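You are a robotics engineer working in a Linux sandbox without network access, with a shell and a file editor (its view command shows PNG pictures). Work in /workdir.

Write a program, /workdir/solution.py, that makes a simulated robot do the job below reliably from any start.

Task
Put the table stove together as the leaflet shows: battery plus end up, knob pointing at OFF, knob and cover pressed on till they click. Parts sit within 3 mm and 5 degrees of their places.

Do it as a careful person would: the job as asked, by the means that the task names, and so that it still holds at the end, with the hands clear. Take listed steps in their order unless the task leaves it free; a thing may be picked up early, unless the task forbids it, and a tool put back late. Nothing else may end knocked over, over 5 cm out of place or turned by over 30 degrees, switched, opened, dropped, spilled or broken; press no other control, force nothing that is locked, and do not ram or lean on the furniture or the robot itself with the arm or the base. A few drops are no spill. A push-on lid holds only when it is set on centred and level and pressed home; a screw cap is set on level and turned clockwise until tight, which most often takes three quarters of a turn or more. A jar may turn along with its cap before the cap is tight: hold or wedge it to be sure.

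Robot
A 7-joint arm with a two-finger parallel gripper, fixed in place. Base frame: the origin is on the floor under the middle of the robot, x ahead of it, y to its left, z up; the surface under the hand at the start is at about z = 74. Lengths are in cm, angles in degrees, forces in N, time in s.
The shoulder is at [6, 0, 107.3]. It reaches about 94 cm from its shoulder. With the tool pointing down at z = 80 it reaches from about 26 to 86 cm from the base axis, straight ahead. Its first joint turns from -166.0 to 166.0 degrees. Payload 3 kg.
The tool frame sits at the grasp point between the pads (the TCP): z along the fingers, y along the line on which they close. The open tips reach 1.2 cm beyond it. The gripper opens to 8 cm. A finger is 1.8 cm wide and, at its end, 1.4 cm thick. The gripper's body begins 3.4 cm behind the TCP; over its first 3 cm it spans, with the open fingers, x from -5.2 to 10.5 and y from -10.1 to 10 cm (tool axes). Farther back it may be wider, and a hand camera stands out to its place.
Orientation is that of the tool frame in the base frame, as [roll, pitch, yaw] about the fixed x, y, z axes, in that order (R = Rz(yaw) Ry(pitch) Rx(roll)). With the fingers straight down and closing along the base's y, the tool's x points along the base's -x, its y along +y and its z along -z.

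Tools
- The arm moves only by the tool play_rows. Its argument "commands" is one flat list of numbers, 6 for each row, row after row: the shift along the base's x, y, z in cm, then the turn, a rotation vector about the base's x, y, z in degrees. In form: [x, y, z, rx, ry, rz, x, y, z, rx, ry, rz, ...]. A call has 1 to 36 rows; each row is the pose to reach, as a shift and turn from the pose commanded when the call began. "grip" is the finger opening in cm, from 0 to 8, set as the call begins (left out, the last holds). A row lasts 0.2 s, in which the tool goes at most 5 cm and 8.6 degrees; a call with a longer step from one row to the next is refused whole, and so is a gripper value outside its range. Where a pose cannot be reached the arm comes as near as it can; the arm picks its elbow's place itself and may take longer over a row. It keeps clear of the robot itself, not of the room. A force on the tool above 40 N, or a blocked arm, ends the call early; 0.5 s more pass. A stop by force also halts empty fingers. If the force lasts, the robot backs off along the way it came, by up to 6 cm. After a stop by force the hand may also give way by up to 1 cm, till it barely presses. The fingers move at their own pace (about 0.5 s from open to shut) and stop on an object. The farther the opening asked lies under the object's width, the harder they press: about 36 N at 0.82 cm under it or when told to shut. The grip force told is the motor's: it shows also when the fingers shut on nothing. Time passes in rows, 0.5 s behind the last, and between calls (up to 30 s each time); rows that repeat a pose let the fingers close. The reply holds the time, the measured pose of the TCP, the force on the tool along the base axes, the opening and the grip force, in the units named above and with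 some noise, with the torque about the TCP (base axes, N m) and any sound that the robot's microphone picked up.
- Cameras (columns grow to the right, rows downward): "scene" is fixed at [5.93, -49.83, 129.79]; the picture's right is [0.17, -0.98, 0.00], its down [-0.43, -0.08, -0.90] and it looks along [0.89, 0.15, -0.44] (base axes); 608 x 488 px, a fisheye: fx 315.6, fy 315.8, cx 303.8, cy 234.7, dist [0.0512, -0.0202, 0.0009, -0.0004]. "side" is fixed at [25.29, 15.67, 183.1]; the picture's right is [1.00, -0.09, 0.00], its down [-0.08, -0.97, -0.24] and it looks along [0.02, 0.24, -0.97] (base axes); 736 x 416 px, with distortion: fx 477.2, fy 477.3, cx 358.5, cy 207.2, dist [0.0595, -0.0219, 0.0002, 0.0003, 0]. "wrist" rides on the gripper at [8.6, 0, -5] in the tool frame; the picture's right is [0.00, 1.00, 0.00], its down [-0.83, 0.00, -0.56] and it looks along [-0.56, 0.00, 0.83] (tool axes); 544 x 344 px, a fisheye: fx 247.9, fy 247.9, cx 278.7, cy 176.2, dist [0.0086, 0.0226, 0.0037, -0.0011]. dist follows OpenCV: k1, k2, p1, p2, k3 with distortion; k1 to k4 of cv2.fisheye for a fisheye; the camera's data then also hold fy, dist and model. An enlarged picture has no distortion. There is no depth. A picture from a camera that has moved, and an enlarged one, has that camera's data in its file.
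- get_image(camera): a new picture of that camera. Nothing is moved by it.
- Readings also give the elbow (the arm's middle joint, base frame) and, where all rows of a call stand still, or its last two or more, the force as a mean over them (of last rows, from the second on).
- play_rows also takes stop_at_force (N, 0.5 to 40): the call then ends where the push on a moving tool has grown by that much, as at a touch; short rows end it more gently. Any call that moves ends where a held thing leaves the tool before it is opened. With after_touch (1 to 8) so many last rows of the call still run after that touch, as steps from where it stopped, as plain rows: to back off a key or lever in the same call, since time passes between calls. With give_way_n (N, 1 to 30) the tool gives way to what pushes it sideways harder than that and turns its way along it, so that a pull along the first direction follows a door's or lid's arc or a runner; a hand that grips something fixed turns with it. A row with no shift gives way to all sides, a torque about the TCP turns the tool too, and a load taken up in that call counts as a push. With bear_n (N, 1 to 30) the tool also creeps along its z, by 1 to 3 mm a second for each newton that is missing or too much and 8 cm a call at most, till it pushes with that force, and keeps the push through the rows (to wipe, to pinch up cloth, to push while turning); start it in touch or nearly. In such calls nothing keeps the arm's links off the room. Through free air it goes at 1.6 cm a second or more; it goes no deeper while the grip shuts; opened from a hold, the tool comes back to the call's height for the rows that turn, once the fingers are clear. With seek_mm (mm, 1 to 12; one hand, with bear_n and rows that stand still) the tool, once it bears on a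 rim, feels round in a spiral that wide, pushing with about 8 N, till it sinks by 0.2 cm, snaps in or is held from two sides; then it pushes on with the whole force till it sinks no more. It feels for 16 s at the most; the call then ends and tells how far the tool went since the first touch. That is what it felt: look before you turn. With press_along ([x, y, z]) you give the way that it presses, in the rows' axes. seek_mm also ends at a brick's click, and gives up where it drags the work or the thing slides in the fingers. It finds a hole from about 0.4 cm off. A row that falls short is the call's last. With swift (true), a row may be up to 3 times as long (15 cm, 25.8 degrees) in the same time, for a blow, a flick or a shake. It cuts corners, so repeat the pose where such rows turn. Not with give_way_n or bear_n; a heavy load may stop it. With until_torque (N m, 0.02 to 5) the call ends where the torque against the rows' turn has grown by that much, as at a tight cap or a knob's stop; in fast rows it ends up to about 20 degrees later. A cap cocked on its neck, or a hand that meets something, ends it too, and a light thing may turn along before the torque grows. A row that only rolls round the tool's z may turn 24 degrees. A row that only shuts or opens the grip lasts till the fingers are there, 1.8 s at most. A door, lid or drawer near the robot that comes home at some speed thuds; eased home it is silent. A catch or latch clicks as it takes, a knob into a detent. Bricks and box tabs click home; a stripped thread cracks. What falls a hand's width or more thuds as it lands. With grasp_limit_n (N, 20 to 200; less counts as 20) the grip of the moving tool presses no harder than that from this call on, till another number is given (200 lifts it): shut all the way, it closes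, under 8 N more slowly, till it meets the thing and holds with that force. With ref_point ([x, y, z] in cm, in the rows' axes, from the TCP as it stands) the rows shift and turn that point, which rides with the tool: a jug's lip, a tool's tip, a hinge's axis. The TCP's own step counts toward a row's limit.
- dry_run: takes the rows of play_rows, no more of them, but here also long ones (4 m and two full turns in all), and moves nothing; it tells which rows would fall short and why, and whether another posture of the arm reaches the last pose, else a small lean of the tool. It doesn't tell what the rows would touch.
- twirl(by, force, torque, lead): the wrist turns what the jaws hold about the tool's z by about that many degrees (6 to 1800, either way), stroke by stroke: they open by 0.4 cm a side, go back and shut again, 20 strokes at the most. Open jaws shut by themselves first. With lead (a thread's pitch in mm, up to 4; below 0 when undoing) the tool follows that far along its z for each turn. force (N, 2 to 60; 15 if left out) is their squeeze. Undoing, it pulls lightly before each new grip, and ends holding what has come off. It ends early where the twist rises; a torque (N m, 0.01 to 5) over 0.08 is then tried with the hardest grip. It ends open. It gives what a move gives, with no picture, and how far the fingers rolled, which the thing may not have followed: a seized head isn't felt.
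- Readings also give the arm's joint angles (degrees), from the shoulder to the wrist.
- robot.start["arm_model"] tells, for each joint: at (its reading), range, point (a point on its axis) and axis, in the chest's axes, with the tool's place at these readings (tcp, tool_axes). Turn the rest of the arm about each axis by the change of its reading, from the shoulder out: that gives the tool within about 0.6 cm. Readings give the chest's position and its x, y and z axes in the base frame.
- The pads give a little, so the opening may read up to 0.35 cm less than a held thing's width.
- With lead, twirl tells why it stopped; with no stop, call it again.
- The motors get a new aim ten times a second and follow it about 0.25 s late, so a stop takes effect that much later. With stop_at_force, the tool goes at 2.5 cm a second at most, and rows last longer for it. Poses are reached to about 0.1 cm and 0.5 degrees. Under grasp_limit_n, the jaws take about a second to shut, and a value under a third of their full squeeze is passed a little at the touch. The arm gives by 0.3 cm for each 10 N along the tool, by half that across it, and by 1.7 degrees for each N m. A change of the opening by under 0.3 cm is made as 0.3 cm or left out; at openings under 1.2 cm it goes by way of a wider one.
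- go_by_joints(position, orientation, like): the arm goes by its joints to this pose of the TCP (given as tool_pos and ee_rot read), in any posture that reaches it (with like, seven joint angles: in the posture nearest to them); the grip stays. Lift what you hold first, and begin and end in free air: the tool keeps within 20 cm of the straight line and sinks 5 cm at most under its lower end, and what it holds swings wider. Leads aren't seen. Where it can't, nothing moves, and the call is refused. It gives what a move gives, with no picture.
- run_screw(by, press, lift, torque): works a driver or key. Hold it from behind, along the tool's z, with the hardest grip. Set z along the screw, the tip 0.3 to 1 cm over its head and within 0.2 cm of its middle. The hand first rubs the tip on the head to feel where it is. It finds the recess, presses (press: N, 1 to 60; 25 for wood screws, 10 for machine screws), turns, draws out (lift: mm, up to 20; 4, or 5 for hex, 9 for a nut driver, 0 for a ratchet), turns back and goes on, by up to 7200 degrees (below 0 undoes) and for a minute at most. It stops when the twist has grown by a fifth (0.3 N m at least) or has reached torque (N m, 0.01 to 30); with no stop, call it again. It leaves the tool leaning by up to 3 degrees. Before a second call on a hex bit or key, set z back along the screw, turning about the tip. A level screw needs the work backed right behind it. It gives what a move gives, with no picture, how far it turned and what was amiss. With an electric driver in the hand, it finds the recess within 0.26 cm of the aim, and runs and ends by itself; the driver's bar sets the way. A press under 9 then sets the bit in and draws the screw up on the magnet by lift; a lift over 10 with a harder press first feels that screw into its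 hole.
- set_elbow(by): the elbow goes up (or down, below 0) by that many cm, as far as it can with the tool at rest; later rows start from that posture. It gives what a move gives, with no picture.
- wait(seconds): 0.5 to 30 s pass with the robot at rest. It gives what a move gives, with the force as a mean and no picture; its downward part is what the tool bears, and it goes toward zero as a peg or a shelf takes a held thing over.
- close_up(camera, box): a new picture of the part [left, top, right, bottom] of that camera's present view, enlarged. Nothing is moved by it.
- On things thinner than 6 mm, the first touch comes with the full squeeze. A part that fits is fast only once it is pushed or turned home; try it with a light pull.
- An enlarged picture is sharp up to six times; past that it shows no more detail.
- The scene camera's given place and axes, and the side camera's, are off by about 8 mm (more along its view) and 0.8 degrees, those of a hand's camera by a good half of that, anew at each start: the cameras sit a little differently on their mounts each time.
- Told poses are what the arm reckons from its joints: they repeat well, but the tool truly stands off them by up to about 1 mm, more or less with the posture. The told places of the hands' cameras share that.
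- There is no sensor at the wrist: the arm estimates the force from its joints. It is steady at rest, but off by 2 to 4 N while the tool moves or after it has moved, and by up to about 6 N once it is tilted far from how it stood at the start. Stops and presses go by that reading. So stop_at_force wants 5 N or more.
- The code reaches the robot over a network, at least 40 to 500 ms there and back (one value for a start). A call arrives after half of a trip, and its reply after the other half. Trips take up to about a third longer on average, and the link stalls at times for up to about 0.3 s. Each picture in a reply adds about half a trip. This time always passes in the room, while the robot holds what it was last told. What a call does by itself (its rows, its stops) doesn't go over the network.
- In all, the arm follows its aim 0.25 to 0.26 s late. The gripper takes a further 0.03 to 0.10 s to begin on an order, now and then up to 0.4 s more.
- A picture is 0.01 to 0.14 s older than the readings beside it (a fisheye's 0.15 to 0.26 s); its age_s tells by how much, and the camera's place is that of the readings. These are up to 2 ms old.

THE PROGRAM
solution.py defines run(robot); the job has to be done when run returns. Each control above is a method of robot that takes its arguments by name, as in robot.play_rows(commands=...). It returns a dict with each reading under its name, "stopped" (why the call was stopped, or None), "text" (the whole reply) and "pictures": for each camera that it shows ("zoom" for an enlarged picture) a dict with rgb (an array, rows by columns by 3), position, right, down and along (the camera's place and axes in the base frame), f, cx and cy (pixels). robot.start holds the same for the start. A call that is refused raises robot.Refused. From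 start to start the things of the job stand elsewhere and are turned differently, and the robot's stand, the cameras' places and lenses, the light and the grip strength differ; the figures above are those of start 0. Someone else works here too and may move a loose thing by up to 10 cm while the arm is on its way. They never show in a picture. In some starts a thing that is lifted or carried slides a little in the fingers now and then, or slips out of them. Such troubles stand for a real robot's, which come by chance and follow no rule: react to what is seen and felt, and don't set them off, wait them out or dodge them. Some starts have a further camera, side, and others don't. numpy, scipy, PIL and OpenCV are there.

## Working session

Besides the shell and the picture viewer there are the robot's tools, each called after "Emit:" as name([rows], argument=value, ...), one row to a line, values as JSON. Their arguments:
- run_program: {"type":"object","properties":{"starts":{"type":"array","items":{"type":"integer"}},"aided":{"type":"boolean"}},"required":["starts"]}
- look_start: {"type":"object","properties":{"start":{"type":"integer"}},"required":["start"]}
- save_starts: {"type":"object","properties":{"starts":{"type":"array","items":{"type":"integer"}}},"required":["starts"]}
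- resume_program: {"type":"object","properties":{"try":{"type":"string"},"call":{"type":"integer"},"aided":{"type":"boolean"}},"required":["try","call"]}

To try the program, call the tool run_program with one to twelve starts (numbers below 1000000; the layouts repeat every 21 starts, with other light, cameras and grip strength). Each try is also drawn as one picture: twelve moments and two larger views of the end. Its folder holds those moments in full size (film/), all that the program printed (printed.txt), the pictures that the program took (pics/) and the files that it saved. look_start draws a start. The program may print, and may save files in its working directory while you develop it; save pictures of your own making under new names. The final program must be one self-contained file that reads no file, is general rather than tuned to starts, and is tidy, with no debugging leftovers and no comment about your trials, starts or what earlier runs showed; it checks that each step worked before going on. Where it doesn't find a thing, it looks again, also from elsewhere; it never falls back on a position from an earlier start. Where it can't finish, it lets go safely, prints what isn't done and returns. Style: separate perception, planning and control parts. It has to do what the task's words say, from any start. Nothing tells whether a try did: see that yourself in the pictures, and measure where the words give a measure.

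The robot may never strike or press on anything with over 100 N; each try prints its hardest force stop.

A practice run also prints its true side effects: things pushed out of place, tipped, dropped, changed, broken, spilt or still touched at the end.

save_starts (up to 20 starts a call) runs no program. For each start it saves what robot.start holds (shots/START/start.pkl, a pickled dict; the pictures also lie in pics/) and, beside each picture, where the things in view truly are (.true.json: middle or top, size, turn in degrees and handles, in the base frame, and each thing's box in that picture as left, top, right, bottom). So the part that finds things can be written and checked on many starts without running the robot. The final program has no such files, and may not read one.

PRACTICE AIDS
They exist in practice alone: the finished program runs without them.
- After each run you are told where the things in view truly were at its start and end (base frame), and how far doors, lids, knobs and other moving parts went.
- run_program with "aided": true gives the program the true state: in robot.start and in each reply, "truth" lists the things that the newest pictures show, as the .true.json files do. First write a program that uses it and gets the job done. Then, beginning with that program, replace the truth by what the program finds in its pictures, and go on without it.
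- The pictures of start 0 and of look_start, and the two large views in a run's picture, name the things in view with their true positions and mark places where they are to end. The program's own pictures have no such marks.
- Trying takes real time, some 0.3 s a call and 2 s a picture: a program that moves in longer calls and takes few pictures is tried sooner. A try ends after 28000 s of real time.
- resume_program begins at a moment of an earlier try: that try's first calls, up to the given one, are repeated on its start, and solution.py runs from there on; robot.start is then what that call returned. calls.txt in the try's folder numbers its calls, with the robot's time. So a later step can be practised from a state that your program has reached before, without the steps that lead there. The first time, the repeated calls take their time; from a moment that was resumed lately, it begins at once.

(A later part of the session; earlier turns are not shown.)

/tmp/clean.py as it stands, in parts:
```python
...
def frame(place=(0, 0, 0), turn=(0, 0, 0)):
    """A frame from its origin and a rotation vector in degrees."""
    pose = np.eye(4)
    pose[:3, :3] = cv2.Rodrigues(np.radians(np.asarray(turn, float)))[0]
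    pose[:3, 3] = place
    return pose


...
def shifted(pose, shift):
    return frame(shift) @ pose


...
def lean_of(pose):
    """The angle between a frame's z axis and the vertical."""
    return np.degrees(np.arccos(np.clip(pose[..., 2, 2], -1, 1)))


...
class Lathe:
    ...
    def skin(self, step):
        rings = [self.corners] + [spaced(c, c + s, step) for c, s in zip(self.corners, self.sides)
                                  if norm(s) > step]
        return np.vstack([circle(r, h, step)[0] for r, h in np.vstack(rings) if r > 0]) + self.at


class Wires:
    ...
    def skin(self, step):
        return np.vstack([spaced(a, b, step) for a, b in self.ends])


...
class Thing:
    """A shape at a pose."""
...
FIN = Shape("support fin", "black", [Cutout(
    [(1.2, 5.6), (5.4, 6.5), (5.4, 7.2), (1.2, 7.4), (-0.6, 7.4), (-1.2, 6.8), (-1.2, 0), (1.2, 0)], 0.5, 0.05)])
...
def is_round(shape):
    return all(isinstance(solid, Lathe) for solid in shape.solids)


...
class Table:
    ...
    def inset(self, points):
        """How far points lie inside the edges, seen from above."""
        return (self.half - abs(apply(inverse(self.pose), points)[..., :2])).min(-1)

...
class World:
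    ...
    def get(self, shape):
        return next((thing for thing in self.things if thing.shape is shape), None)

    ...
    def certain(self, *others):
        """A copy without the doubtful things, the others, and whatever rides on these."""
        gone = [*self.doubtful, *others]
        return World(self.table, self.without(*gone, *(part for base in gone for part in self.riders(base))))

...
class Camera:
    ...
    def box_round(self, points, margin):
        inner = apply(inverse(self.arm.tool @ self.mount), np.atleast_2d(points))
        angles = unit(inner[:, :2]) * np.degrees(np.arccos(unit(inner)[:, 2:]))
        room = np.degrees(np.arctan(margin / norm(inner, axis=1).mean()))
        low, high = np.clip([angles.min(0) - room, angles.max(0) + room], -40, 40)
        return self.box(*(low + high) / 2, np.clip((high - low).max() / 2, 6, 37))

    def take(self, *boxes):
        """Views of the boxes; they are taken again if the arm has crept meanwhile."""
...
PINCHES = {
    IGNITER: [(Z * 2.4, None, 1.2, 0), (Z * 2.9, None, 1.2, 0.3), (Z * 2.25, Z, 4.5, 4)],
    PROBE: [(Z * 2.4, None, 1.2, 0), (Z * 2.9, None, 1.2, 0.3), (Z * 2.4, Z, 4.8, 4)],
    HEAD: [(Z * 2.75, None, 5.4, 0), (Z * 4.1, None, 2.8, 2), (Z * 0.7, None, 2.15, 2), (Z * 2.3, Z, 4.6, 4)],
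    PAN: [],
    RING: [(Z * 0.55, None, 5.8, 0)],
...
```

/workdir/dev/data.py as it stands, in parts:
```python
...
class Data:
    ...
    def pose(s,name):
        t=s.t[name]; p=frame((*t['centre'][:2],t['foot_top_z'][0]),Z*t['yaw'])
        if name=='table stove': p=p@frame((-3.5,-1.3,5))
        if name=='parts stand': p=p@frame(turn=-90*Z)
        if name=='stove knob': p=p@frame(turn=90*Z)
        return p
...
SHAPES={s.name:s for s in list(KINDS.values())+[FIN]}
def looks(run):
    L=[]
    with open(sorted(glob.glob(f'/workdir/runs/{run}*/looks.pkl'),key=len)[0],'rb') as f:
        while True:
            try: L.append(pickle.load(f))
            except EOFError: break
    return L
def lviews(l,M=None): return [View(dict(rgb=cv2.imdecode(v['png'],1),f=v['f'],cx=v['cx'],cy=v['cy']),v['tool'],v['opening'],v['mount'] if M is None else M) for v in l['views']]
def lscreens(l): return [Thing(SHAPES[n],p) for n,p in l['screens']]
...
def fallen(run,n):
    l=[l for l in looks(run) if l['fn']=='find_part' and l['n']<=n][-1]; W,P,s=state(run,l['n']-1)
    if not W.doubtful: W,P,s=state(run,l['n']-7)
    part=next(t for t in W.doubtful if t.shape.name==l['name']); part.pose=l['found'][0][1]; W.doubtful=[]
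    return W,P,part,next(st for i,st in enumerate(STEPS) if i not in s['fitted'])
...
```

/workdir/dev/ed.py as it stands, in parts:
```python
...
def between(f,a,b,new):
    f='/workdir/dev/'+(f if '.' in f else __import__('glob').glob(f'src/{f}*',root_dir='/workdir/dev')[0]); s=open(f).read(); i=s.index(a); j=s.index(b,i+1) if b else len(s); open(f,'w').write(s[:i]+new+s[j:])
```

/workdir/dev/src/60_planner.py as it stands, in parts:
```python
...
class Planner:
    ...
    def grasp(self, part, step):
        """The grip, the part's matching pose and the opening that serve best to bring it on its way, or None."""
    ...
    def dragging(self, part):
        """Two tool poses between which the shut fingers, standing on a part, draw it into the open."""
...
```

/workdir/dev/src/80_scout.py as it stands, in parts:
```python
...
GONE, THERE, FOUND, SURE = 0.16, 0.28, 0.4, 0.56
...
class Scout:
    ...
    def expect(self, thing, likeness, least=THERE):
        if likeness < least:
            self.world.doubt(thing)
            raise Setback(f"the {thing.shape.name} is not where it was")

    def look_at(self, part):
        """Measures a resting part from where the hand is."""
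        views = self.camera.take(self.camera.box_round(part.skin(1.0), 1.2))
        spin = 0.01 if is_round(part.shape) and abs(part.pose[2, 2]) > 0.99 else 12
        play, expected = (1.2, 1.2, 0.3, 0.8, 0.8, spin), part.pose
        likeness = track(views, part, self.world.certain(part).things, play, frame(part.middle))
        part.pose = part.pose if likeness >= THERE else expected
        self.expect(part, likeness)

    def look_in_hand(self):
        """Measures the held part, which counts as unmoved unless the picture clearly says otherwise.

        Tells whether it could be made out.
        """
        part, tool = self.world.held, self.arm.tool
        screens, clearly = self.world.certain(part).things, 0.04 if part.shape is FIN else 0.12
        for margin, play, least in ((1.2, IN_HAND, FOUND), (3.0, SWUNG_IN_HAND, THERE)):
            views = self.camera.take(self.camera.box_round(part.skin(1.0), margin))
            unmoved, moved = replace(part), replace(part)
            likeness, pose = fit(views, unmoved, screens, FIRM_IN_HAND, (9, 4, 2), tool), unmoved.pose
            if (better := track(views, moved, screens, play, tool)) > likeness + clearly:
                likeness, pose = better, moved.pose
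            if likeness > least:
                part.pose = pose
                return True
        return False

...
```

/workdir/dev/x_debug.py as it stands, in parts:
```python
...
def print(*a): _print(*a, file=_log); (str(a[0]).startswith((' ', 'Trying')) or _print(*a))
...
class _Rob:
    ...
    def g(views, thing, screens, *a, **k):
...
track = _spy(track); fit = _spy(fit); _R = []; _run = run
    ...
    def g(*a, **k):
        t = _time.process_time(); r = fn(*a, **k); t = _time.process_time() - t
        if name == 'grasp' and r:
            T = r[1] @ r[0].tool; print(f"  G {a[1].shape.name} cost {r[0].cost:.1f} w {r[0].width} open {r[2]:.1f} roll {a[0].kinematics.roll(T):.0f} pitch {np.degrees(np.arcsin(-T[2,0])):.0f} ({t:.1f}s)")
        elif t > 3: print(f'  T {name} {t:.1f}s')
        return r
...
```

```bash
cd /workdir/dev; cat src/40*.py
```

```text
# ======================================================================================
# Perception, part 2: finding the table and the things on it
# ======================================================================================

# Ranges of hue, saturation and value, with the table top taken as white, and how much of a
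# thing of that colour is sure to show it.
COLOURS = {
    "blue": ((200, 245), (0.3, 1), (0, 9), 0.5),
    "brass": ((37, 55), (0.45, 1), (0, 9), 0.5),
    "wood": ((27, 40), (0.33, 0.7), (0, 9), 0.6),
    "copper": ((12, 28), (0.25, 1), (0, 9), 0.25),
    "red": ((0, 15), (0.2, 1), (0, 9), 0.2),
    "black": ((0, 360), (0, 0.25), (0, 0.52), 0.6),
    "grey": ((0, 360), (0, 0.15), (0.2, 0.9), 0.6),
    "white": ((0, 360), (0, 0.25), (0.5, 9), 0.6),
}
ON_A_SURFACE = (0.5, 0.5, 0.02, 0.05, 0.05, 4)
VIEW_PLAY = 0.06  # cm by which views from different postures of the arm disagree


class Table:
    """The table top; x of its frame leads from the robot to the wall behind it."""

    def __init__(self, pose, half):
        self.pose, self.half = pose, np.array(half)
        self.rim = Thing(Shape("table", "white", [block(*np.outer(half, (-1, 1)), (-3, 0))]), pose)

    def inset(self, points):
        """How far points lie inside the edges, seen from above."""
        return (self.half - abs(apply(inverse(self.pose), points)[..., :2])).min(-1)

    def places(self, step, margin=0.0):
        return apply(self.pose, lattice(*(span(half - margin, step) for half in self.half), [0]))


def find_table(views, centre):
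    """Finds the four straight edges at which the light top ends, in the plane of the top."""
    step, steps = 0.5, span(125, 0.5)
    ground = lattice(steps, steps, [0])
    rise, count = np.zeros((len(ground), 2)), np.full(len(ground), 0.5)
    for view in views:
        pixels = view.pixels(ground + (*centre[:2], TABLE))
        light = np.log(sample(view.rgb, pixels).mean(1) + 5).reshape(len(steps), -1)
        slope, seen = np.stack(np.gradient(light), -1).reshape(-1, 2), view.within(pixels, 8)
        rise[seen] += (slope / (norm(slope, axis=1, keepdims=True) + 0.03))[seen]
        count += seen
    ground, rise, offsets = ground[count > 1, :2], (rise / count[:, None])[count > 1], span(180, step)

    def sides(angle, least, most):
        way, width = heading_vector(angle)[:2], offsets - offsets[:, None]
        profile = np.bincount(np.rint((ground @ way - offsets[0]) / step).astype(int), rise @ way, len(offsets))
        profile = np.convolve(profile, (1, 2, 1), "same")
        gain = (profile[:, None] - profile) * (width > least) * (width < most)
        return gain.max(), offsets[list(np.unravel_index(gain.argmax(), gain.shape))]

    ahead = bearing(sum(view.pose[:3, 2] for view in views))
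    angle = max(ahead + span(50, 0.5), key=lambda trial: sides(trial, 50, 90)[0])
    ends = np.array([sides(angle, 50, 90)[1], sides(angle + 90, 100, 180)[1]])
    pose = frame((*centre[:2], TABLE), Z * angle) @ frame((*ends.mean(1), 0))
    return Table(pose, np.ptp(ends, axis=1) / 2)


def lies_over(base, points):
    corners, inner = base.shape.solids[0].corners, apply(inverse(base.pose), points)
    return ((inner > corners.min(0)) & (inner < corners.max(0)))[..., :2].all(-1)


class Relief:
    """The height of the tallest of some things within a margin of each place."""

    def __init__(self, things, margin):
        heights = np.full((400, 400), TABLE, np.float32)
        for thing in things:
            skin = thing.skin(0.6)
            np.maximum.at(heights, self.cells(skin), skin[:, 2])
        self.heights = cv2.dilate(heights, cv2.getStructuringElement(cv2.MORPH_ELLIPSE, (2 * margin + 1,) * 2))

    @staticmethod
    def cells(points):
        return tuple(np.clip(np.rint(points[:, :2]).astype(int) + 200, 0, 399).T)

    def at(self, points):
        return self.heights[self.cells(points)]


@dataclass
class World:
    """What is known of the room: the things, which of them have to be found anew, and which is held."""

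    table: Table = None
    things: list = field(default_factory=list)
    doubtful: list = field(default_factory=list)
    held: Thing = None

    def get(self, shape):
        return next((thing for thing in self.things if thing.shape is shape), None)

    def without(self, *things):
        return [thing for thing in self.things if thing not in things]

    def riders(self, base):
        """The parts that stand on or in the stove or the stand."""
        parts = [thing for thing in self.things if thing.shape in TIPS and thing is not self.held]
        return [part for part in parts if base.shape in (STAND, STOVE) and lies_over(base, part.pose[:3, 3])]

    def move(self, thing, pose):
        """Notes a new pose for a thing, and for the parts that ride on it."""
        change = pose @ inverse(thing.pose)
        for other in [*self.riders(thing), thing]:
            other.pose = change @ other.pose

    def doubt(self, thing):
        if thing not in self.doubtful:
            self.doubtful.append(thing)

    def lose(self):
        """Notes that the held part has fallen to somewhere below, and returns it."""
        part, self.held = self.held, None
        part.pose = raised(part.pose, self.supported([part.middle])[0, 2] - part.skin(1.0)[:, 2].min())
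        self.doubt(part)
        return part

    def certain(self, *others):
        """A copy without the doubtful things, the others, and whatever rides on these."""
        gone = [*self.doubtful, *others]
        return World(self.table, self.without(*gone, *(part for base in gone for part in self.riders(base))))

    def supported(self, places):
        """The places, lifted onto the stand's board or the stove's plate where these lie."""
        places = np.array(places, float)
        places[:, 2] = TABLE
        for thing in self.things:
            if thing.shape in (STAND, STOVE):
                places[lies_over(thing, places), 2] = TABLE + (BOARD if thing.shape is STAND else PLATE)
        return places

    def vacant(self, places):
        """Those of the places, on what lies there, where no known thing stands."""
        places = self.supported(places)
        for thing in self.things:
            if thing.shape is not FIN:
                places = places[~thing.hides(places + Z * 0.7, thing.middle + (0.1, 0.1, 500))]
        taken = KDTree(np.vstack([thing.skin(0.6) for thing in self.things]))
        return places[taken.query(places + Z, distance_upper_bound=1.0)[0] > 0.6]


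def tinted(view, colour, world):
    """A mask of the pixels that have one of the COLOURS; in very dark ones a tinge counts for little."""
    if view.tints is None:
        ground = view.on_level(lattice(*(np.linspace(0, size, 24) for size in view.size)), TABLE)
        ground = ground[world.table.inset(ground) > 0] if world.table else ground[:0]
        bare = ground[view.sees(ground, [view.hand, *world.things])]
        if len(bare) > 10:
            white = np.percentile(sample(view.rgb, view.pixels(bare)), 60, axis=0)
        else:
            white = np.percentile(view.rgb[::8, ::8], 85, axis=(0, 1))
        view.tints = cv2.cvtColor(view.rgb / np.float32(white + 1), cv2.COLOR_RGB2HSV)
        view.tints[..., 1] *= np.minimum(view.tints[..., 2] / 0.4, 1)
    low, high = np.array(COLOURS[colour][:3], float).T
    return cv2.inRange(view.tints, low, high).astype(np.float32) / 255


def sightings_of(views, thing, screens):
    near = [view for view in views
            if view.within(view.pixels(thing.middle), -thing.shape.reach * view.scale(thing.middle))]
    sightings = [Sighting(view, thing, [view.hand, *screens]) for view in near]
    return [sighting for sighting in sightings if len(sighting.points) > 12]


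def likeness_of(sightings, pose):
    """How well an outline follows the pictures' edge directions, from about 0 (not at all) to 1."""
    outlines = [(sighting.view, *sighting.outline(pose)) for sighting in sightings]
    agreement = [sample(view.directions, pixels) * doubled(normals) for view, pixels, normals in outlines]
    return np.vstack(agreement).sum(1).mean()


def fit(views, thing, screens, spread=ON_A_SURFACE, reaches=(8, 3, 2), axes=None, play=1e-4):
    """Moves the thing onto its edges in the views; spread says how free it is along and about axes.

    Each view may be off by about play. Returns the thing's likeness.
    """
    axes = frame(thing.pose[:3, 3]) if axes is None else axes
    rest = inverse(axes) @ thing.pose
    sightings = sightings_of(views, thing, screens)
    if not sightings:
        return 0.0

    def pose_of(numbers):
        return axes @ frame(numbers[:3], numbers[3:6]) @ rest

    def poses_of(numbers):
        pose, errors = pose_of(numbers), numbers[6:].reshape(-1, 2)
        return [shifted(pose, sighting.view.pose[:3, :2] @ error) for sighting, error in zip(sightings, errors)]

    thing.pose = pose_of(adjust(sightings, poses_of, [*spread, *[play] * 2 * len(sightings)], reaches))
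    return likeness_of(sightings, thing.pose)


def best_pose(sightings, poses, step):
    """Of many poses, about step apart, the one at which the edges are most like the pictures'."""
    unlikeness = np.zeros(len(poses))
    for sighting in sightings:
        view, points, tangents = sighting.view, thinned(sighting.points, 150), thinned(sighting.tangents, 150)
        directions = cv2.GaussianBlur(view.directions, (0, 0), 0.4 * step * view.scale(poses[0, :3, 3]))
        in_camera = np.float32(view.from_base @ poses).transpose(0, 2, 1)
        here, there = (view.flatten(np.float32(ends) @ in_camera[:, :3, :3] + in_camera[:, 3:, :3])
                       for ends in (points, points + 0.05 * tangents))
        unlikeness += (sample(directions, here) * doubled(unit(there - here))).sum((1, 2))
    return poses[unlikeness.argmin()]


def track(views, thing, screens, reach, axes=None):
    """Like fit, for a thing that may be off by as much as reach along and about the axes."""
    axes = frame(thing.pose[:3, 3]) if axes is None else axes
    sightings = sightings_of(views, thing, screens)
    if not sightings:
        return 0.0
    per_cm = np.repeat([1, np.degrees(1 / thing.shape.reach)], 3)
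    step = next(step for step in np.geomspace(0.06, 3, 60) if np.prod(2 * (reach // (per_cm * step)) + 1) < 8000)
    moves = lattice(*(np.arange(-count, count + 1) for count in reach // (per_cm * step))) * per_cm * step
    poses = axes @ np.array([frame(move[:3], move[3:]) for move in moves]) @ inverse(axes) @ thing.pose
    scale, expected = sightings[0].view.scale(thing.middle), thing.pose
    results = []
    for start, first_reach in ((expected, 0.1), (best_pose(sightings, poses, step), step)):
        thing.pose = start
        reaches = (int(first_reach * scale) + 3, 4, 2)
        results.append((fit(views, thing, screens, np.multiply(reach, 0.3), reaches, axes), thing.pose))
    likeness, thing.pose = results[int(results[1][0] > results[0][0] + 0.02)]
    if is_round(thing.shape):
        thing.pose = thing.pose @ frame(turn=-Z * turn_between(np.eye(4), inverse(expected) @ thing.pose))
    return likeness


def colour_share(views, thing, world):
    """The largest share of the thing's surface that one of the views shows in its colour."""
    skin, shares = thing.skin(round(thing.shape.reach / 8, 2)), [0.0]
    for view in views:
        seen = skin[view.sees(skin, [thing, view.hand, *world.without(thing)])]
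        if len(seen) > 0.1 * len(skin):
            shares.append(sample(tinted(view, thing.shape.colour, world), view.pixels(seen)).mean())
    return max(shares)


def sweep(view, shape, rests, places, step, directions, mask):
    """Slides the shape's outline over the places; yields the best (likeness, pose) of each patch."""
    blur = 0.45 * step * view.scale(places.mean(0))
    directions = cv2.GaussianBlur(directions, (0, 0), blur) * np.float32(np.hypot(1, blur / 1.8))
    patches = np.floor(places[:, :2] / (24 * step)) @ (1, 1000)
    for patch in np.unique(patches):
        some, best = places[patches == patch], (0.0, None)
        centre, in_camera = some.mean(0), apply(view.from_base, some).astype(np.float32)[:, None]

        def look_up(image, points, which=slice(None)):
            return sample(image, view.flatten(in_camera[which] + np.float32(points @ view.pose[:3, :3])))

        for rest in rests:
            eye = apply(inverse(rest), view.eye - centre)
            grain = 2.0 ** np.round(np.log2(norm(eye) / 8))
            points, tangents, face = shape.sketch(tuple(np.round(eye / grain) * grain + 0.01))
            tint = np.minimum(look_up(mask, apply(rest, face)).mean(1) / COLOURS[shape.colour][3], 1)
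            likely = tint > 0.4
            if likely.any():
                points = apply(rest, points)
                wanted = doubled(view.normals(centre + points, tangents @ rest[:3, :3].T)).ravel() / len(points)
                likeness = look_up(directions, points, likely).reshape(likely.sum(), -1) @ wanted * tint[likely]
                if likeness.max() > best[0]:
                    best = likeness.max(), shifted(rest, some[likely][likeness.argmax()])
        if best[0] > 0.1:
            yield best


def spun(shape, rest, step, middle=0.0, reach=180.0):
    """The resting pose turned about the vertical in steps that move its outline by about step."""
    return [frame(turn=Z * (middle + turn)) @ rest for turn in span(reach, np.degrees(step / shape.reach))]


def fresh_directions(view, world):
    """The view's edge directions, faded where the known things or the table's rim account for them."""
    known = tuple(world.things)
    if view.fresh[0] != known:
        expected = np.zeros_like(view.directions)
        for thing in [*known, *([world.table.rim] if world.table else [])]:
            if thing not in view.outlines:
                sightings = sightings_of([view], thing, world.without(thing))
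                view.outlines[thing] = [sighting.outline(thing.pose) for sighting in sightings]
            radius = int(3.5 + 0.08 * min(view.scale(thing.middle), 60))
            for pixels, normals in view.outlines[thing]:
                for pixel, direction in zip(np.rint(pixels).astype(int).tolist(), doubled(normals).tolist()):
                    cv2.circle(expected, pixel, radius, direction, -1)
        agreement = (expected * unit(view.directions)).sum(2, keepdims=True).clip(0, 1)
        view.fresh = known, view.directions * np.float32(1 - 0.8 * agreement)
    return view.fresh[1]


def propose(view, shape, rests, places, step, world):
    """Yields (likeness, pose) for the most promising of the resting poses at the places."""
    middles = places + Z * apply(rests[0], shape.middle)[2]
    pixels, mask = view.pixels(middles), tinted(view, shape.colour, world)
    likely = view.within(pixels)
    if likely.any():
        size = (int(2 * shape.reach * view.scale(middles[likely].mean(0))) + 1,) * 2
        directions = fresh_directions(view, world)
        signs = cv2.blur(np.dstack([mask, norm(directions, axis=2) > 0.4]), size)
        likely[likely] = sample(signs, pixels[likely]).min(1) > 0.015
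        likely[likely] = view.sees(middles[likely], [t for t in world.things if t.shape in (LEAFLET, STOVE)])
    if likely.any():
        yield from sweep(view, shape, rests, places[likely], step, directions, mask)


def fresh_likeness(sighting, thing, world):
    """A thing's likeness to the edges that nothing known accounts for, in a view that may be slightly off."""
    pixels, normals = sighting.outline(thing.pose)
    scale = sighting.view.scale(thing.middle)
    errors = lattice(*[np.arange(-7, 8) * max(0.5 * VIEW_PLAY, 1 / scale)] * 2)
    errors = errors[norm(errors, axis=1) < 4 * VIEW_PLAY]
    shown = sample(fresh_directions(sighting.view, world), pixels + errors[:, None] * scale)
    return ((shown * doubled(normals)).sum(2).mean(1) * (1 - (norm(errors, axis=1) / (8 * VIEW_PLAY)) ** 2)).max()


def credit(views, thing, world):
    """Its fresh likeness, less if one view speaks against the thing, if it is hidden, or if it lacks its colour."""
    sightings = sightings_of(views, thing, world.things)
    if not sightings:
        return 0.0
    likenesses = np.array([fresh_likeness(sighting, thing, world) for sighting in sightings])
    shares, tint = np.array([sighting.share for sighting in sightings]), colour_share(views, thing, world)
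    likeness = 0.6 * np.average(likenesses, weights=shares) + 0.4 * likenesses[shares > 0.45 * shares.max()].min()
    return likeness * min(1.0, 1.8 * shares.max()) * min(1.0, tint / COLOURS[thing.shape.colour][3])


def footing(part, world):
    """How credible it is that a part rests so: most if its weight acts between the points where it touches."""
    skin, props = part.skin(0.3), [thing.skin(0.6) for thing in world.things if thing.shape is not LEAFLET]
    gaps = KDTree(np.vstack(props)).query(skin, distance_upper_bound=1)[0]
    touches = skin[(gaps < 0.55) | (skin[:, 2] < TABLE + 0.35)] - apply(part.pose, WEIGHTS[part.shape])
    if not len(touches):
        return 0.6 if skin[:, 2].min() < TABLE + 1 or gaps.min() < 1 else 0.3
    return 0.93 if (touches @ circle(1, 0, 0.4)[1].T).max(0).min() > -0.4 else 0.75


def best_first(entries):
    return sorted(entries, key=lambda entry: -entry[0])


def hunt(views, shape, rests, places, step, world, tries=12):
    """Looks for a shape that rests at one of the places. Returns (credit, thing), best first."""
    tried, found = [], []
    for _, pose in best_first(entry for view in views for entry in propose(view, shape, rests, places, step, world)):
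        if len(tried) < tries and not any(abs(pose - other).max() < 1.5 * step for other in tried):
            tried.append(pose)
            thing, first = Thing(shape, pose), int(step * max(12, min(v.scale(pose[:3, 3]) for v in views))) + 2
            fit(views, thing, world.things, (step, step) + ON_A_SURFACE[2:], (first, 3, 2), play=VIEW_PLAY / 2)
            found.append((credit(views, thing, world), thing))
    return best_first(found)


def settle(views, shape, pose, world):
    """Fits a part freely to views from several sides. Returns (credit, thing)."""
    thing = Thing(shape, pose)
    for reach in (0.5, 0.2):
        first = int(reach * min(view.scale(thing.middle) for view in views)) + 2
        spread, reaches = np.repeat([reach, 20 * reach], 3), (first, first // 2 + 1, 2)
        fit(views, thing, world.things, spread, reaches, frame(thing.middle), VIEW_PLAY / 2)
    sunk = TABLE - thing.skin(0.45)[:, 2].min()
    thing.pose = raised(thing.pose, max(sunk, 0))
    return credit(views, thing, world) * (sunk < 0.4) * footing(thing, world), thing


def attitudes(shape, count=120):
    """Groups of poses, centred on the origin, that together point a shape in every direction."""
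    leans = np.degrees(np.arccos(np.linspace(1, -1, count)))
    tips = [frame(turn=heading_vector(137.5 * i) * lean) @ frame(-shape.middle) for i, lean in enumerate(leans)]
    spins = [0] if is_round(shape) else range(0, 360, 12)
    return [[frame(turn=Z * spin) @ tip for tip in tips[first:first + 12] for spin in spins]
            for first in range(0, count, 12)]


def hunt_leaning(views, shape, places, world):
    """Like hunt, for a part that may lie at any angle and on other things."""
    step, found = shape.reach / 11, []
    places = places[np.unique(np.floor(places[:, :2] / step), axis=0, return_index=True)[1]]
    places = world.supported(places) + Z * (1 + shape.reach / 4)
    proposals = [(*entry, view) for view in views for rests in attitudes(shape)
                 for entry in propose(view, shape, rests, places, step, world)]
    for _, pose, view in best_first(proposals)[:20]:
        thing = Thing(shape, pose)
        ray = unit(thing.middle - view.eye)
        other = min(views, key=lambda other: unit(thing.middle - other.eye) @ ray)
        sighting = Sighting(other, thing, [])
        if len(sighting.points):
            pose = best_pose([sighting], np.array([shifted(pose, ray * way) for way in span(6, step / 2)]), step)
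        found.append(settle(views, shape, pose, world))
    return found


def is_battery_reversed(views, battery, world):
    """Whether the red of its jacket reaches the end taken for plus."""
    def redness(height):
        points = apply(battery.pose, circle(1.66, height, 0.2)[0])
        return np.concatenate([[0.0]] + [
            sample(tinted(view, "red", world), view.pixels(points[view.sees(points, [battery, *world.things])]))
            for view in views]).mean()

    return redness(5.2) > redness(0.8) + 0.1


def is_cover_reversed(views, cover):
    """Whether the end taken for its top is dark within the rim, as the open end is, or the other is not."""
    votes = 0.0
    for view in views:
        facing = unit(view.eye - cover.middle) @ cover.pose[:3, 2]
        rim, inside = (sample(view.rgb, view.pixels(apply(cover.pose, circle(radius, 2.85 * (facing > 0), 0.15)[0])))
                       for radius in (2.38, 1.85))
        darkness = np.log((0.38 * np.median(rim) + 1) / (np.percentile(inside, 30) + 1))
        votes += facing * np.clip(darkness, -1, 1) * (abs(facing) > 0.3)
    return votes > 0.3


def propped(thing):
    """The poses that a lying thing takes if one of its sides rests on something."""
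    bottom = thing.skin(0.45)[:, 2].min()
    for axis in circle(1, 0, 0.78)[1]:
        pose = frame(thing.middle, axis * 17) @ shifted(thing.pose, -thing.middle)
        yield raised(pose, bottom - apply(pose, thing.shape.hull)[:, 2].min())


def pierces(part, world):
    """Whether a part would reach into another thing; of one that may stand in a hole only the core counts."""
    points = part.skin(0.45) + Z * 0.3
    if lean_of(part.pose) < 25:
        points = part.middle[None][part.contains(part.middle[None])]
    return any(thing.contains(points).sum() > 0.04 * len(points) for thing in world.things)


def find_part(views, shape, places, guesses, world):
    """Looks for a part that may have fallen, near the guessed poses or at one of the places."""
    def ranked(entries):
        return best_first((worth * (0.6 if pierces(thing, world) else 1), thing) for worth, thing in entries)

    step, flat = 0.25, []
    for tip in TIPS[shape]:
        rest = resting(shape, tip)
        rests = [rest] if is_round(shape) and norm(tip) % 180 == 0 else spun(shape, rest, 1.5 * step)
        flat = best_first(flat + hunt(views, shape, rests, world.supported(places), step, world, 5))
    guesses = [*guesses, *(thing.pose for _, thing in flat[:3]), *(propped(flat[0][1]) if flat else ())]
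    found = ranked(flat + [settle(views, shape, pose, world) for pose in guesses])
    if not found or found[0][0] < (0.75 if shape is FIN else 0.58):
        found = best_first(found + ranked(hunt_leaning(views, shape, places, world)))
    for _, thing in found[:3]:
        if shape is BATTERY and is_battery_reversed(views, thing, world):
            thing.pose = thing.pose @ frame(Z * 6.0, X * 180)
        if shape is COVER and is_cover_reversed(views, thing):
            thing.pose = settle(views, shape, thing.pose @ frame(Z * 2.7, X * 180), world)[1].pose
    return found
```

```bash
cd /workdir/dev; cat > t_tip.py <<'E'
from data import *
import sys
np.set_printoptions(precision=2,suppress=True,linewidth=200)
for run in sys.argv[1:]:
    for l in looks(run):
        if l.get('who')=='look_at' and l['r']<.7:
            V,S=lviews(l),lscreens(l); t=Thing(SHAPES[l['name']],l['before']); spin=l['args'][0][5]
            t0=time.process_time(); r=track(V,t,S,(1.2,1.2,.5,12,12,spin),frame(t.middle)); tr=l['truth']
            print(run,l['n'],l['name'],f"{l['r']:.2f} -> {r:.2f} lean {lean_of(l['after']):.1f} -> {lean_of(t.pose):.1f}",tr and (tr['tilt'],Thing(t.shape,l['after']).middle-tr['centre'],t.middle-tr['centre']),f'{time.process_time()-t0:.1f}s')
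E
(python t_tip.py 047_start77 047_start78 037_start55 047_start76 047_start80 > /tmp/a.txt &  python t_tip.py 045_start66 038_start52 046_start74 046_start75 046_start71 047_start82 > /tmp/b.txt; wait); cat /tmp/a.txt /tmp/b.txt | sed 's/array//g'
```

```text
047_start77 47 igniter 0.64 -> 0.63 lean 0.2 -> 0.7 (0, ([0.08, 0.04, 0.09]), ([0.07, 0.02, 0.1 ])) 0.2s
047_start77 180 drip pan 0.19 -> 0.25 lean 0.1 -> 6.1 (0, ([-2.37, -5.49, -0.08]), ([-2.37, -5.75,  0.5 ])) 0.2s
047_start77 544 support fin 0.48 -> 0.94 lean 0.1 -> 10.1 (10, ([ 0.08, -0.27,  0.35]), ([ 0.06, -0.02,  0.05])) 0.1s
047_start77 547 support fin 0.44 -> 0.86 lean 0.1 -> 10.4 (10, ([ 0.44, -0.23,  0.36]), ([0.05, 0.02, 0.11])) 0.1s
047_start78 40 igniter 0.64 -> 0.63 lean 0.1 -> 0.1 (0, ([-0.  , -0.12,  0.07]), ([-0.01, -0.13,  0.09])) 0.2s
047_start78 339 support fin 0.44 -> 0.56 lean 0.0 -> 11.8 (10, ([-0.22, -0.09,  0.32]), ([-0.09,  0.19,  0.11])) 0.2s
047_start78 342 support fin 0.40 -> 0.91 lean 0.0 -> 10.4 (10, ([-0.24,  0.29,  0.36]), ([ 0.11, -0.14,  0.1 ])) 0.2s
047_start78 429 support fin 0.55 -> 0.91 lean 0.1 -> 9.9 (10, ([-0.11, -0.  ,  0.31]), ([ 0.07, -0.16,  0.04])) 0.1s
047_start78 432 support fin 0.43 -> 0.92 lean 0.1 -> 10.1 (10, ([-0.13, -0.13,  0.15]), ([ 0.1 , -0.15,  0.08])) 0.1s
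047_start78 461 support fin 0.25 -> 0.26 lean 22.3 -> 32.7 (11, ([ 1.02, -0.62, -0.43]), ([ 1.03, -0.36, -0.63])) 0.2s
037_start55 106 igniter 0.54 -> 0.55 lean 0.0 -> 0.1 (0, ([0.05, 0.06, 0.05]), ([0.06, 0.08, 0.02])) 0.2s
037_start55 109 igniter 0.56 -> 0.58 lean 0.0 -> 0.7 (0, ([0.03, 0.06, 0.05]), ([0.05, 0.08, 0.04])) 0.2s
037_start55 139 flame probe 0.66 -> 0.66 lean 0.0 -> 0.2 (0, ([ 0.03, -0.02,  0.01]), ([ 0.04, -0.02,  0.03])) 0.1s
037_start55 172 burner head 0.69 -> 0.69 lean 0.0 -> 0.1 (0, ([-0.02,  0.  ,  0.03]), ([-0.02, -0.  ,  0.04])) 0.2s
037_start55 502 support fin 0.45 -> 0.89 lean 0.2 -> 8.8 (9, ([0.06, 0.24, 0.21]), ([ 0.06, -0.05,  0.  ])) 0.1s
037_start55 602 support fin 0.68 -> 0.93 lean 0.3 -> 0.6 (0, ([ 0.01, -0.05,  0.01]), ([ 0.03, -0.05,  0.02])) 0.1s
037_start55 761 battery cover 0.69 -> 0.69 lean 0.0 -> 0.1 (0, ([-0.02,  0.02,  0.07]), ([-0.02,  0.02,  0.07])) 0.2s
047_start76 81 igniter 0.62 -> 0.62 lean 0.1 -> 0.2 (0, ([0.07, 0.09, 0.03]), ([0.07, 0.08, 0.04])) 0.2s
047_start76 84 igniter 0.70 -> 0.70 lean 0.1 -> 0.1 (0, ([0.05, 0.01, 0.09]), ([0.05, 0.01, 0.09])) 0.2s
047_start76 366 support fin 0.65 -> 0.52 lean 3.9 -> 7.6 (0, ([-0.26,  0.04,  0.2 ]), ([-0.43,  0.13,  0.07])) 0.1s
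047_start80 61 igniter 0.63 -> 0.63 lean 0.2 -> 0.3 (0, ([-0.02,  0.05,  0.05]), ([-0.03,  0.05,  0.06])) 0.1s
047_start80 64 igniter 0.67 -> 0.68 lean 0.2 -> 0.1 (0, ([-0.04,  0.06,  0.09]), ([-0.05,  0.05,  0.09])) 0.1s
047_start80 131 burner head 0.04 -> 0.04 lean 0.1 -> 10.9 (0, ([-4.65,  7.01,  0.17]), ([-4.49,  6.77,  0.27])) 0.2s
045_start66 47 igniter 0.67 -> 0.67 lean 0.2 -> 0.4 (0, ([ 0.07,  0.02, -0.03]), ([0.05, 0.  , 0.01])) 0.2s
045_start66 279 support fin 0.40 -> 0.70 lean 15.8 -> 29.3 (26, ([-0.62,  0.45, -0.96]), ([-0.31,  0.15, -1.08])) 0.2s
045_start66 282 support fin 0.22 -> 0.46 lean 15.8 -> 24.8 (26, ([-0.98,  1.13, -0.78]), ([-0.91,  1.13, -0.88])) 0.2s
045_start66 295 support fin 0.51 -> 0.50 lean 17.1 -> 25.1 (26, ([-0.35,  0.2 , -0.9 ]), ([-0.24, -0.24, -0.98])) 0.2s
045_start66 298 support fin 0.40 -> 0.55 lean 17.1 -> 28.3 (26, ([-0.59,  0.34, -0.68]), ([-0.28,  0.27, -0.91])) 0.1s
038_start52 569 support fin 0.62 -> 0.93 lean 0.0 -> 0.7 (0, ([-0.01, -0.03,  0.01]), ([-0.04,  0.06, -0.04])) 0.2s
038_start52 572 support fin 0.56 -> 0.92 lean 0.0 -> 0.9 (0, ([ 0.03, -0.11,  0.01]), ([-0.01,  0.05, -0.04])) 0.2s
038_start52 640 support fin 0.53 -> 0.52 lean 102.4 -> 109.1 (102, ([ 0.  , -0.01, -0.05]), ([-0.03,  0.07,  0.13])) 0.2s
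038_start52 643 support fin 0.52 -> 0.43 lean 102.4 -> 102.8 (102, ([-0.14,  0.17, -0.05]), ([ 0.  , -0.07,  0.01])) 0.1s
046_start74 50 igniter 0.68 -> 0.69 lean 0.3 -> 0.4 (0, ([ 0.04, -0.08,  0.11]), ([ 0.03, -0.08,  0.14])) 0.2s
046_start74 539 battery 0.70 -> 0.67 lean 89.9 -> 89.9 (90, ([ 0.03, -0.06, -0.04]), ([ 0.02, -0.09, -0.02])) 0.2s
046_start74 566 battery 0.66 -> 0.67 lean 89.9 -> 90.0 (90, ([ 0.02, -0.1 ,  0.02]), ([ 0.02, -0.1 ,  0.03])) 0.2s
046_start74 605 battery 0.16 -> 0.15 lean 90.0 -> 85.5 (90, ([-1.25, -5.8 , -0.2 ]), ([-1.07, -5.74, -0.47])) 0.2s
046_start75 40 igniter 0.52 -> 0.52 lean 0.4 -> 0.6 (0, ([-0.07, -0.06, -0.  ]), ([-0.05, -0.07,  0.04])) 0.2s
046_start75 43 igniter 0.67 -> 0.70 lean 0.4 -> 0.8 (0, ([-0.13, -0.03, -0.05]), ([-0.15, -0.02, -0.08])) 0.2s
046_start75 480 battery 0.64 -> 0.64 lean 89.8 -> 89.8 (90, ([-0.04, -0.07, -0.02]), ([-0.04, -0.07, -0.01])) 0.2s
046_start71 44 igniter 0.67 -> 0.67 lean 0.3 -> 0.3 (0, ([-0.03,  0.03,  0.14]), ([-0.04,  0.03,  0.15])) 0.2s
046_start71 617 battery cover 0.55 -> 0.55 lean 179.5 -> 179.3 (180, ([0.06, 0.04, 0.09]), ([0.07, 0.04, 0.09])) 0.2s
046_start71 620 battery cover 0.67 -> 0.67 lean 180.0 -> 180.0 (180, ([0.07, 0.01, 0.09]), ([0.07, 0.01, 0.09])) 0.2s
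047_start82 42 igniter 0.61 -> 0.61 lean 0.2 -> 0.4 (0, ([-0.03,  0.01,  0.02]), ([-0.01,  0.02,  0.07])) 0.2s
047_start82 47 igniter 0.60 -> 0.60 lean 0.2 -> 0.2 (0, ([-0.03, -0.01,  0.04]), ([-0.03, -0.01,  0.04])) 0.2s
047_start82 266 centre cap 0.69 -> 0.68 lean 0.2 -> 0.3 (0, ([ 0.02,  0.  , -0.03]), ([ 0.02,  0.  , -0.03])) 0.3s
047_start82 512 battery cover 0.68 -> 0.68 lean 0.0 -> 0.0 (0, ([-0.06, -0.06,  0.07]), ([-0.06, -0.06,  0.07])) 0.2s
```

```bash
cd /workdir/dev; python - <<'E'
from ed import *
between('80','    def look_at(self, part):','    def look_in_hand(self):','''    def look_at(self, part):
        """Measures a resting part from where the hand is; it counts as tipped only if the picture clearly says so."""
        views = self.camera.take(self.camera.box_round(part.skin(1.0), 1.2))
        spin = 0.01 if is_round(part.shape) and abs(part.pose[2, 2]) > 0.99 else 12
        screens, likeness = self.world.certain(part).things, 0.0
        for rise, tilt in ((0.3, 0.8), (0.5, 12), (0.3, 7)):
            trial = replace(part)
            better = track(views, trial, screens, (1.2, 1.2, rise, tilt, tilt, spin), frame(part.middle))
            if better > max(likeness + 0.1, THERE if tilt < 1 else FOUND):
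                likeness, part.pose = better, trial.pose
        self.expect(part, likeness)

''')
E
sed -n '/def look_at(/,/def look_in_hand/p' src/80*.py; cat ed.py; grep -n "FIN = " -A6 src/20*.py; grep -n "STOVE = " -A14 src/20*.py
cat > t_81.py <<'E'
from data import *
np.set_printoptions(precision=2,suppress=True,linewidth=200)
import matplotlib; matplotlib.use('Agg')
E
python -c "import matplotlib" ; ls ../runs/047_start81/ov | sed -n '/^42[0-9]/p;/^48[0-9]/p;/^36[0-9]/p'
```

```text
    def look_at(self, part):
        """Measures a resting part from where the hand is; it counts as tipped only if the picture clearly says so."""
        views = self.camera.take(self.camera.box_round(part.skin(1.0), 1.2))
        spin = 0.01 if is_round(part.shape) and abs(part.pose[2, 2]) > 0.99 else 12
        screens, likeness = self.world.certain(part).things, 0.0
        for rise, tilt in ((0.3, 0.8), (0.5, 12), (0.3, 7)):
            trial = replace(part)
            better = track(views, trial, screens, (1.2, 1.2, rise, tilt, tilt, spin), frame(part.middle))
            if better > max(likeness + 0.1, THERE if tilt < 1 else FOUND):
                likeness, part.pose = better, trial.pose
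        self.expect(part, likeness)

    def look_in_hand(self):
def sub(f,a,b):
    f='/workdir/dev/'+(f if '.' in f else __import__('glob').glob(f'src/{f}*',root_dir='/workdir/dev')[0]); s=open(f).read(); assert a in s,(f,a); open(f,'w').write(s.replace(a,b,1))
def between(f,a,b,new):
    f='/workdir/dev/'+(f if '.' in f else __import__('glob').glob(f'src/{f}*',root_dir='/workdir/dev')[0]); s=open(f).read(); i=s.index(a); j=s.index(b,i+1) if b else len(s); open(f,'w').write(s[:i]+new+s[j:])
72:FIN = Shape("support fin", "black", [Cutout(
73-    [(1.2, 5.6), (5.4, 6.5), (5.4, 7.2), (1.2, 7.4), (-0.6, 7.4), (-1.2, 6.8), (-1.2, 0), (1.2, 0)], 0.5, 0.05)])
74-BATTERY = Shape("battery", "red", turned(
75-    (0, 0), (1.55, 0), (1.65, 0.1), (1.65, 5.9), (1.55, 6.0), (0.45, 6.0), (0.45, 6.15), (0, 6.15)))
76-COVER = Shape("battery cover", "black", turned(
77-    (2.15, 0.15), (2.29, 0), (2.5, 0), (2.5, 2.7), (2.3, 2.9), (0, 2.9), (0, 2.55), (2.15, 2.55)))
78-KNOB = Shape("knob", "black", [
40:STOVE = Shape("stove", "grey", [
41-    block((-11.5, 18.5), (-11, 11), (-4.2, 0)),
42-    *BURNER_BASE.solids,
43-    socket(0.68, 0.475, 0.345, 0.4, 1.8, SPARK_SOCKET),
44-    socket(0.68, 0.475, 0.345, 0.4, 1.8, PROBE_SOCKET),
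45-    Lathe([(1.72, 0), (2.1, 0), (2.1, 1.28), (2.026, 1.405), (1.856, 1.405), (1.72, 1.21)], WELL),
46-    Lathe([(0, 0), (0.9, 0), (0.9, 0.19), (0.3, 0.19), (0.3, 1.14), (0.2, 1.295), (0, 1.295)], STEM),
47-    *(slot(1.58, pose) for pose in SLOTS),
48-], [block((7.1, 8.5), (11, 13.6), (-3, -1))])
49-STAND = Shape("parts stand", "wood", [
50-    block((-7.5, 7.5), (-10, 10), (0, BOARD)),
51-    socket(0.876, 0.5, 0.36, BOARD, 2.26, (5.23, -6, 0)),
52-    socket(0.876, 0.5, 0.36, BOARD, 2.26, (5.23, 0, 0)),
53-    socket(1.1, 0.74, 0.6, BOARD, 1.85, (5.23, 6, 0)),
54-    *(slot(1.4, pose) for pose in HOLDERS),
365_0.jpg
365_1.jpg
423_0.jpg
423_1.jpg
429_0.jpg
429_1.jpg
487_0.jpg
487_1.jpgTraceback (most recent call last):
  File "<string>", line 1, in <module>
    import matplotlib
ModuleNotFoundError: No module named 'matplotlib'
```

```bash
cd /workdir/runs/047_start81/ov; python3 -c "
import cv2,numpy as np
ims=[cv2.resize(cv2.imread(f),(520,400)) for f in ['365_0.jpg','423_0.jpg','487_0.jpg','487_1.jpg']]
cv2.imwrite('/workdir/tmp/m.png',np.vstack([np.hstack(ims[:2]),np.hstack(ims[2:])]))"
```

```text
(no output)
```

View /workdir/tmp/m.png

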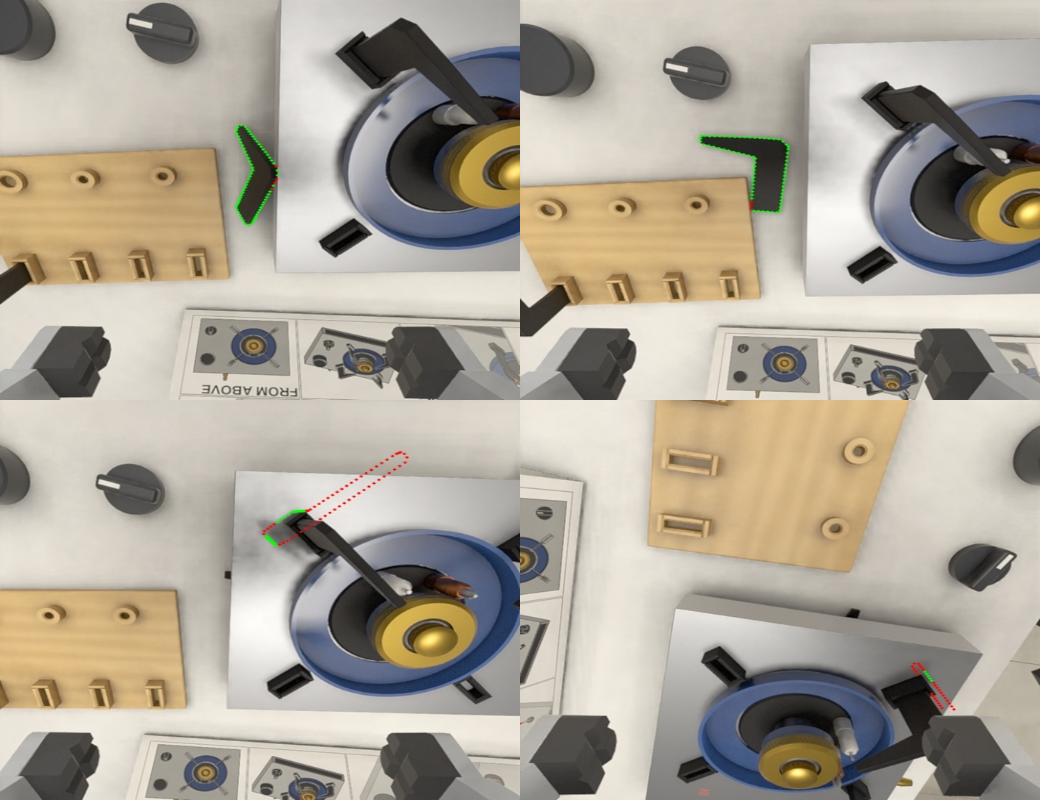

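```bash
cd /workdir/dev; cat > t_81.py <<'E'
from data import *
import sys
np.set_printoptions(precision=2,suppress=True,linewidth=200)
PINCHES[FIN][:]=[p for p in PINCHES[FIN] if p[2] not in (1.05,1.4)]
for a in sys.argv[1:]:
    run,n=a.split(':')
    W,P,part,step=fallen(run,int(n))
    for k in range(5):
        t=time.time(); g=P.grasp(part,step)
        print(a,k,part.middle,'inset',W.table.inset(part.middle).round(1),g and (g[0].width,g[0].cost,g[2]),f'{time.time()-t:.0f}s',flush=True)
        if g: break
        s,e=P.dragging(part); part.pose=shifted(part.pose,(e-s)[:3,3]*.9); print('   drag',(e-s)[:3,3])
E
(python t_81.py 047_start81:429 > /tmp/a.txt 2>&1 & python t_81.py 047_start81:464 > /tmp/b.txt 2>&1; wait); cat /tmp/a.txt /tmp/b.txt
```

```text
047_start81:429 0 [41.93 30.32 74.25] inset 16.3 (7.4, np.float64(5.697530864197531), 8.0) 6s
047_start81:464 0 [40.33 33.91 74.24] inset 17.8 None 24s
Traceback (most recent call last):
  File "/workdir/dev/t_81.py", line 12, in <module>
    s,e=P.dragging(part); part.pose=shifted(part.pose,(e-s)[:3,3]*.9); print('   drag',(e-s)[:3,3])
        ~~~~~~~~~~^^^^^^
  File "/workdir/dev/src/60_planner.py", line 200, in dragging
    start = self.touching(part, spots, norm(spots - weight, axis=1))
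  File "/workdir/dev/src/60_planner.py", line 192, in touching
    raise Setback(f"there is no room for the fingers at the {part.shape.name}")
data.Setback: there is no room for the fingers at the support fin
```

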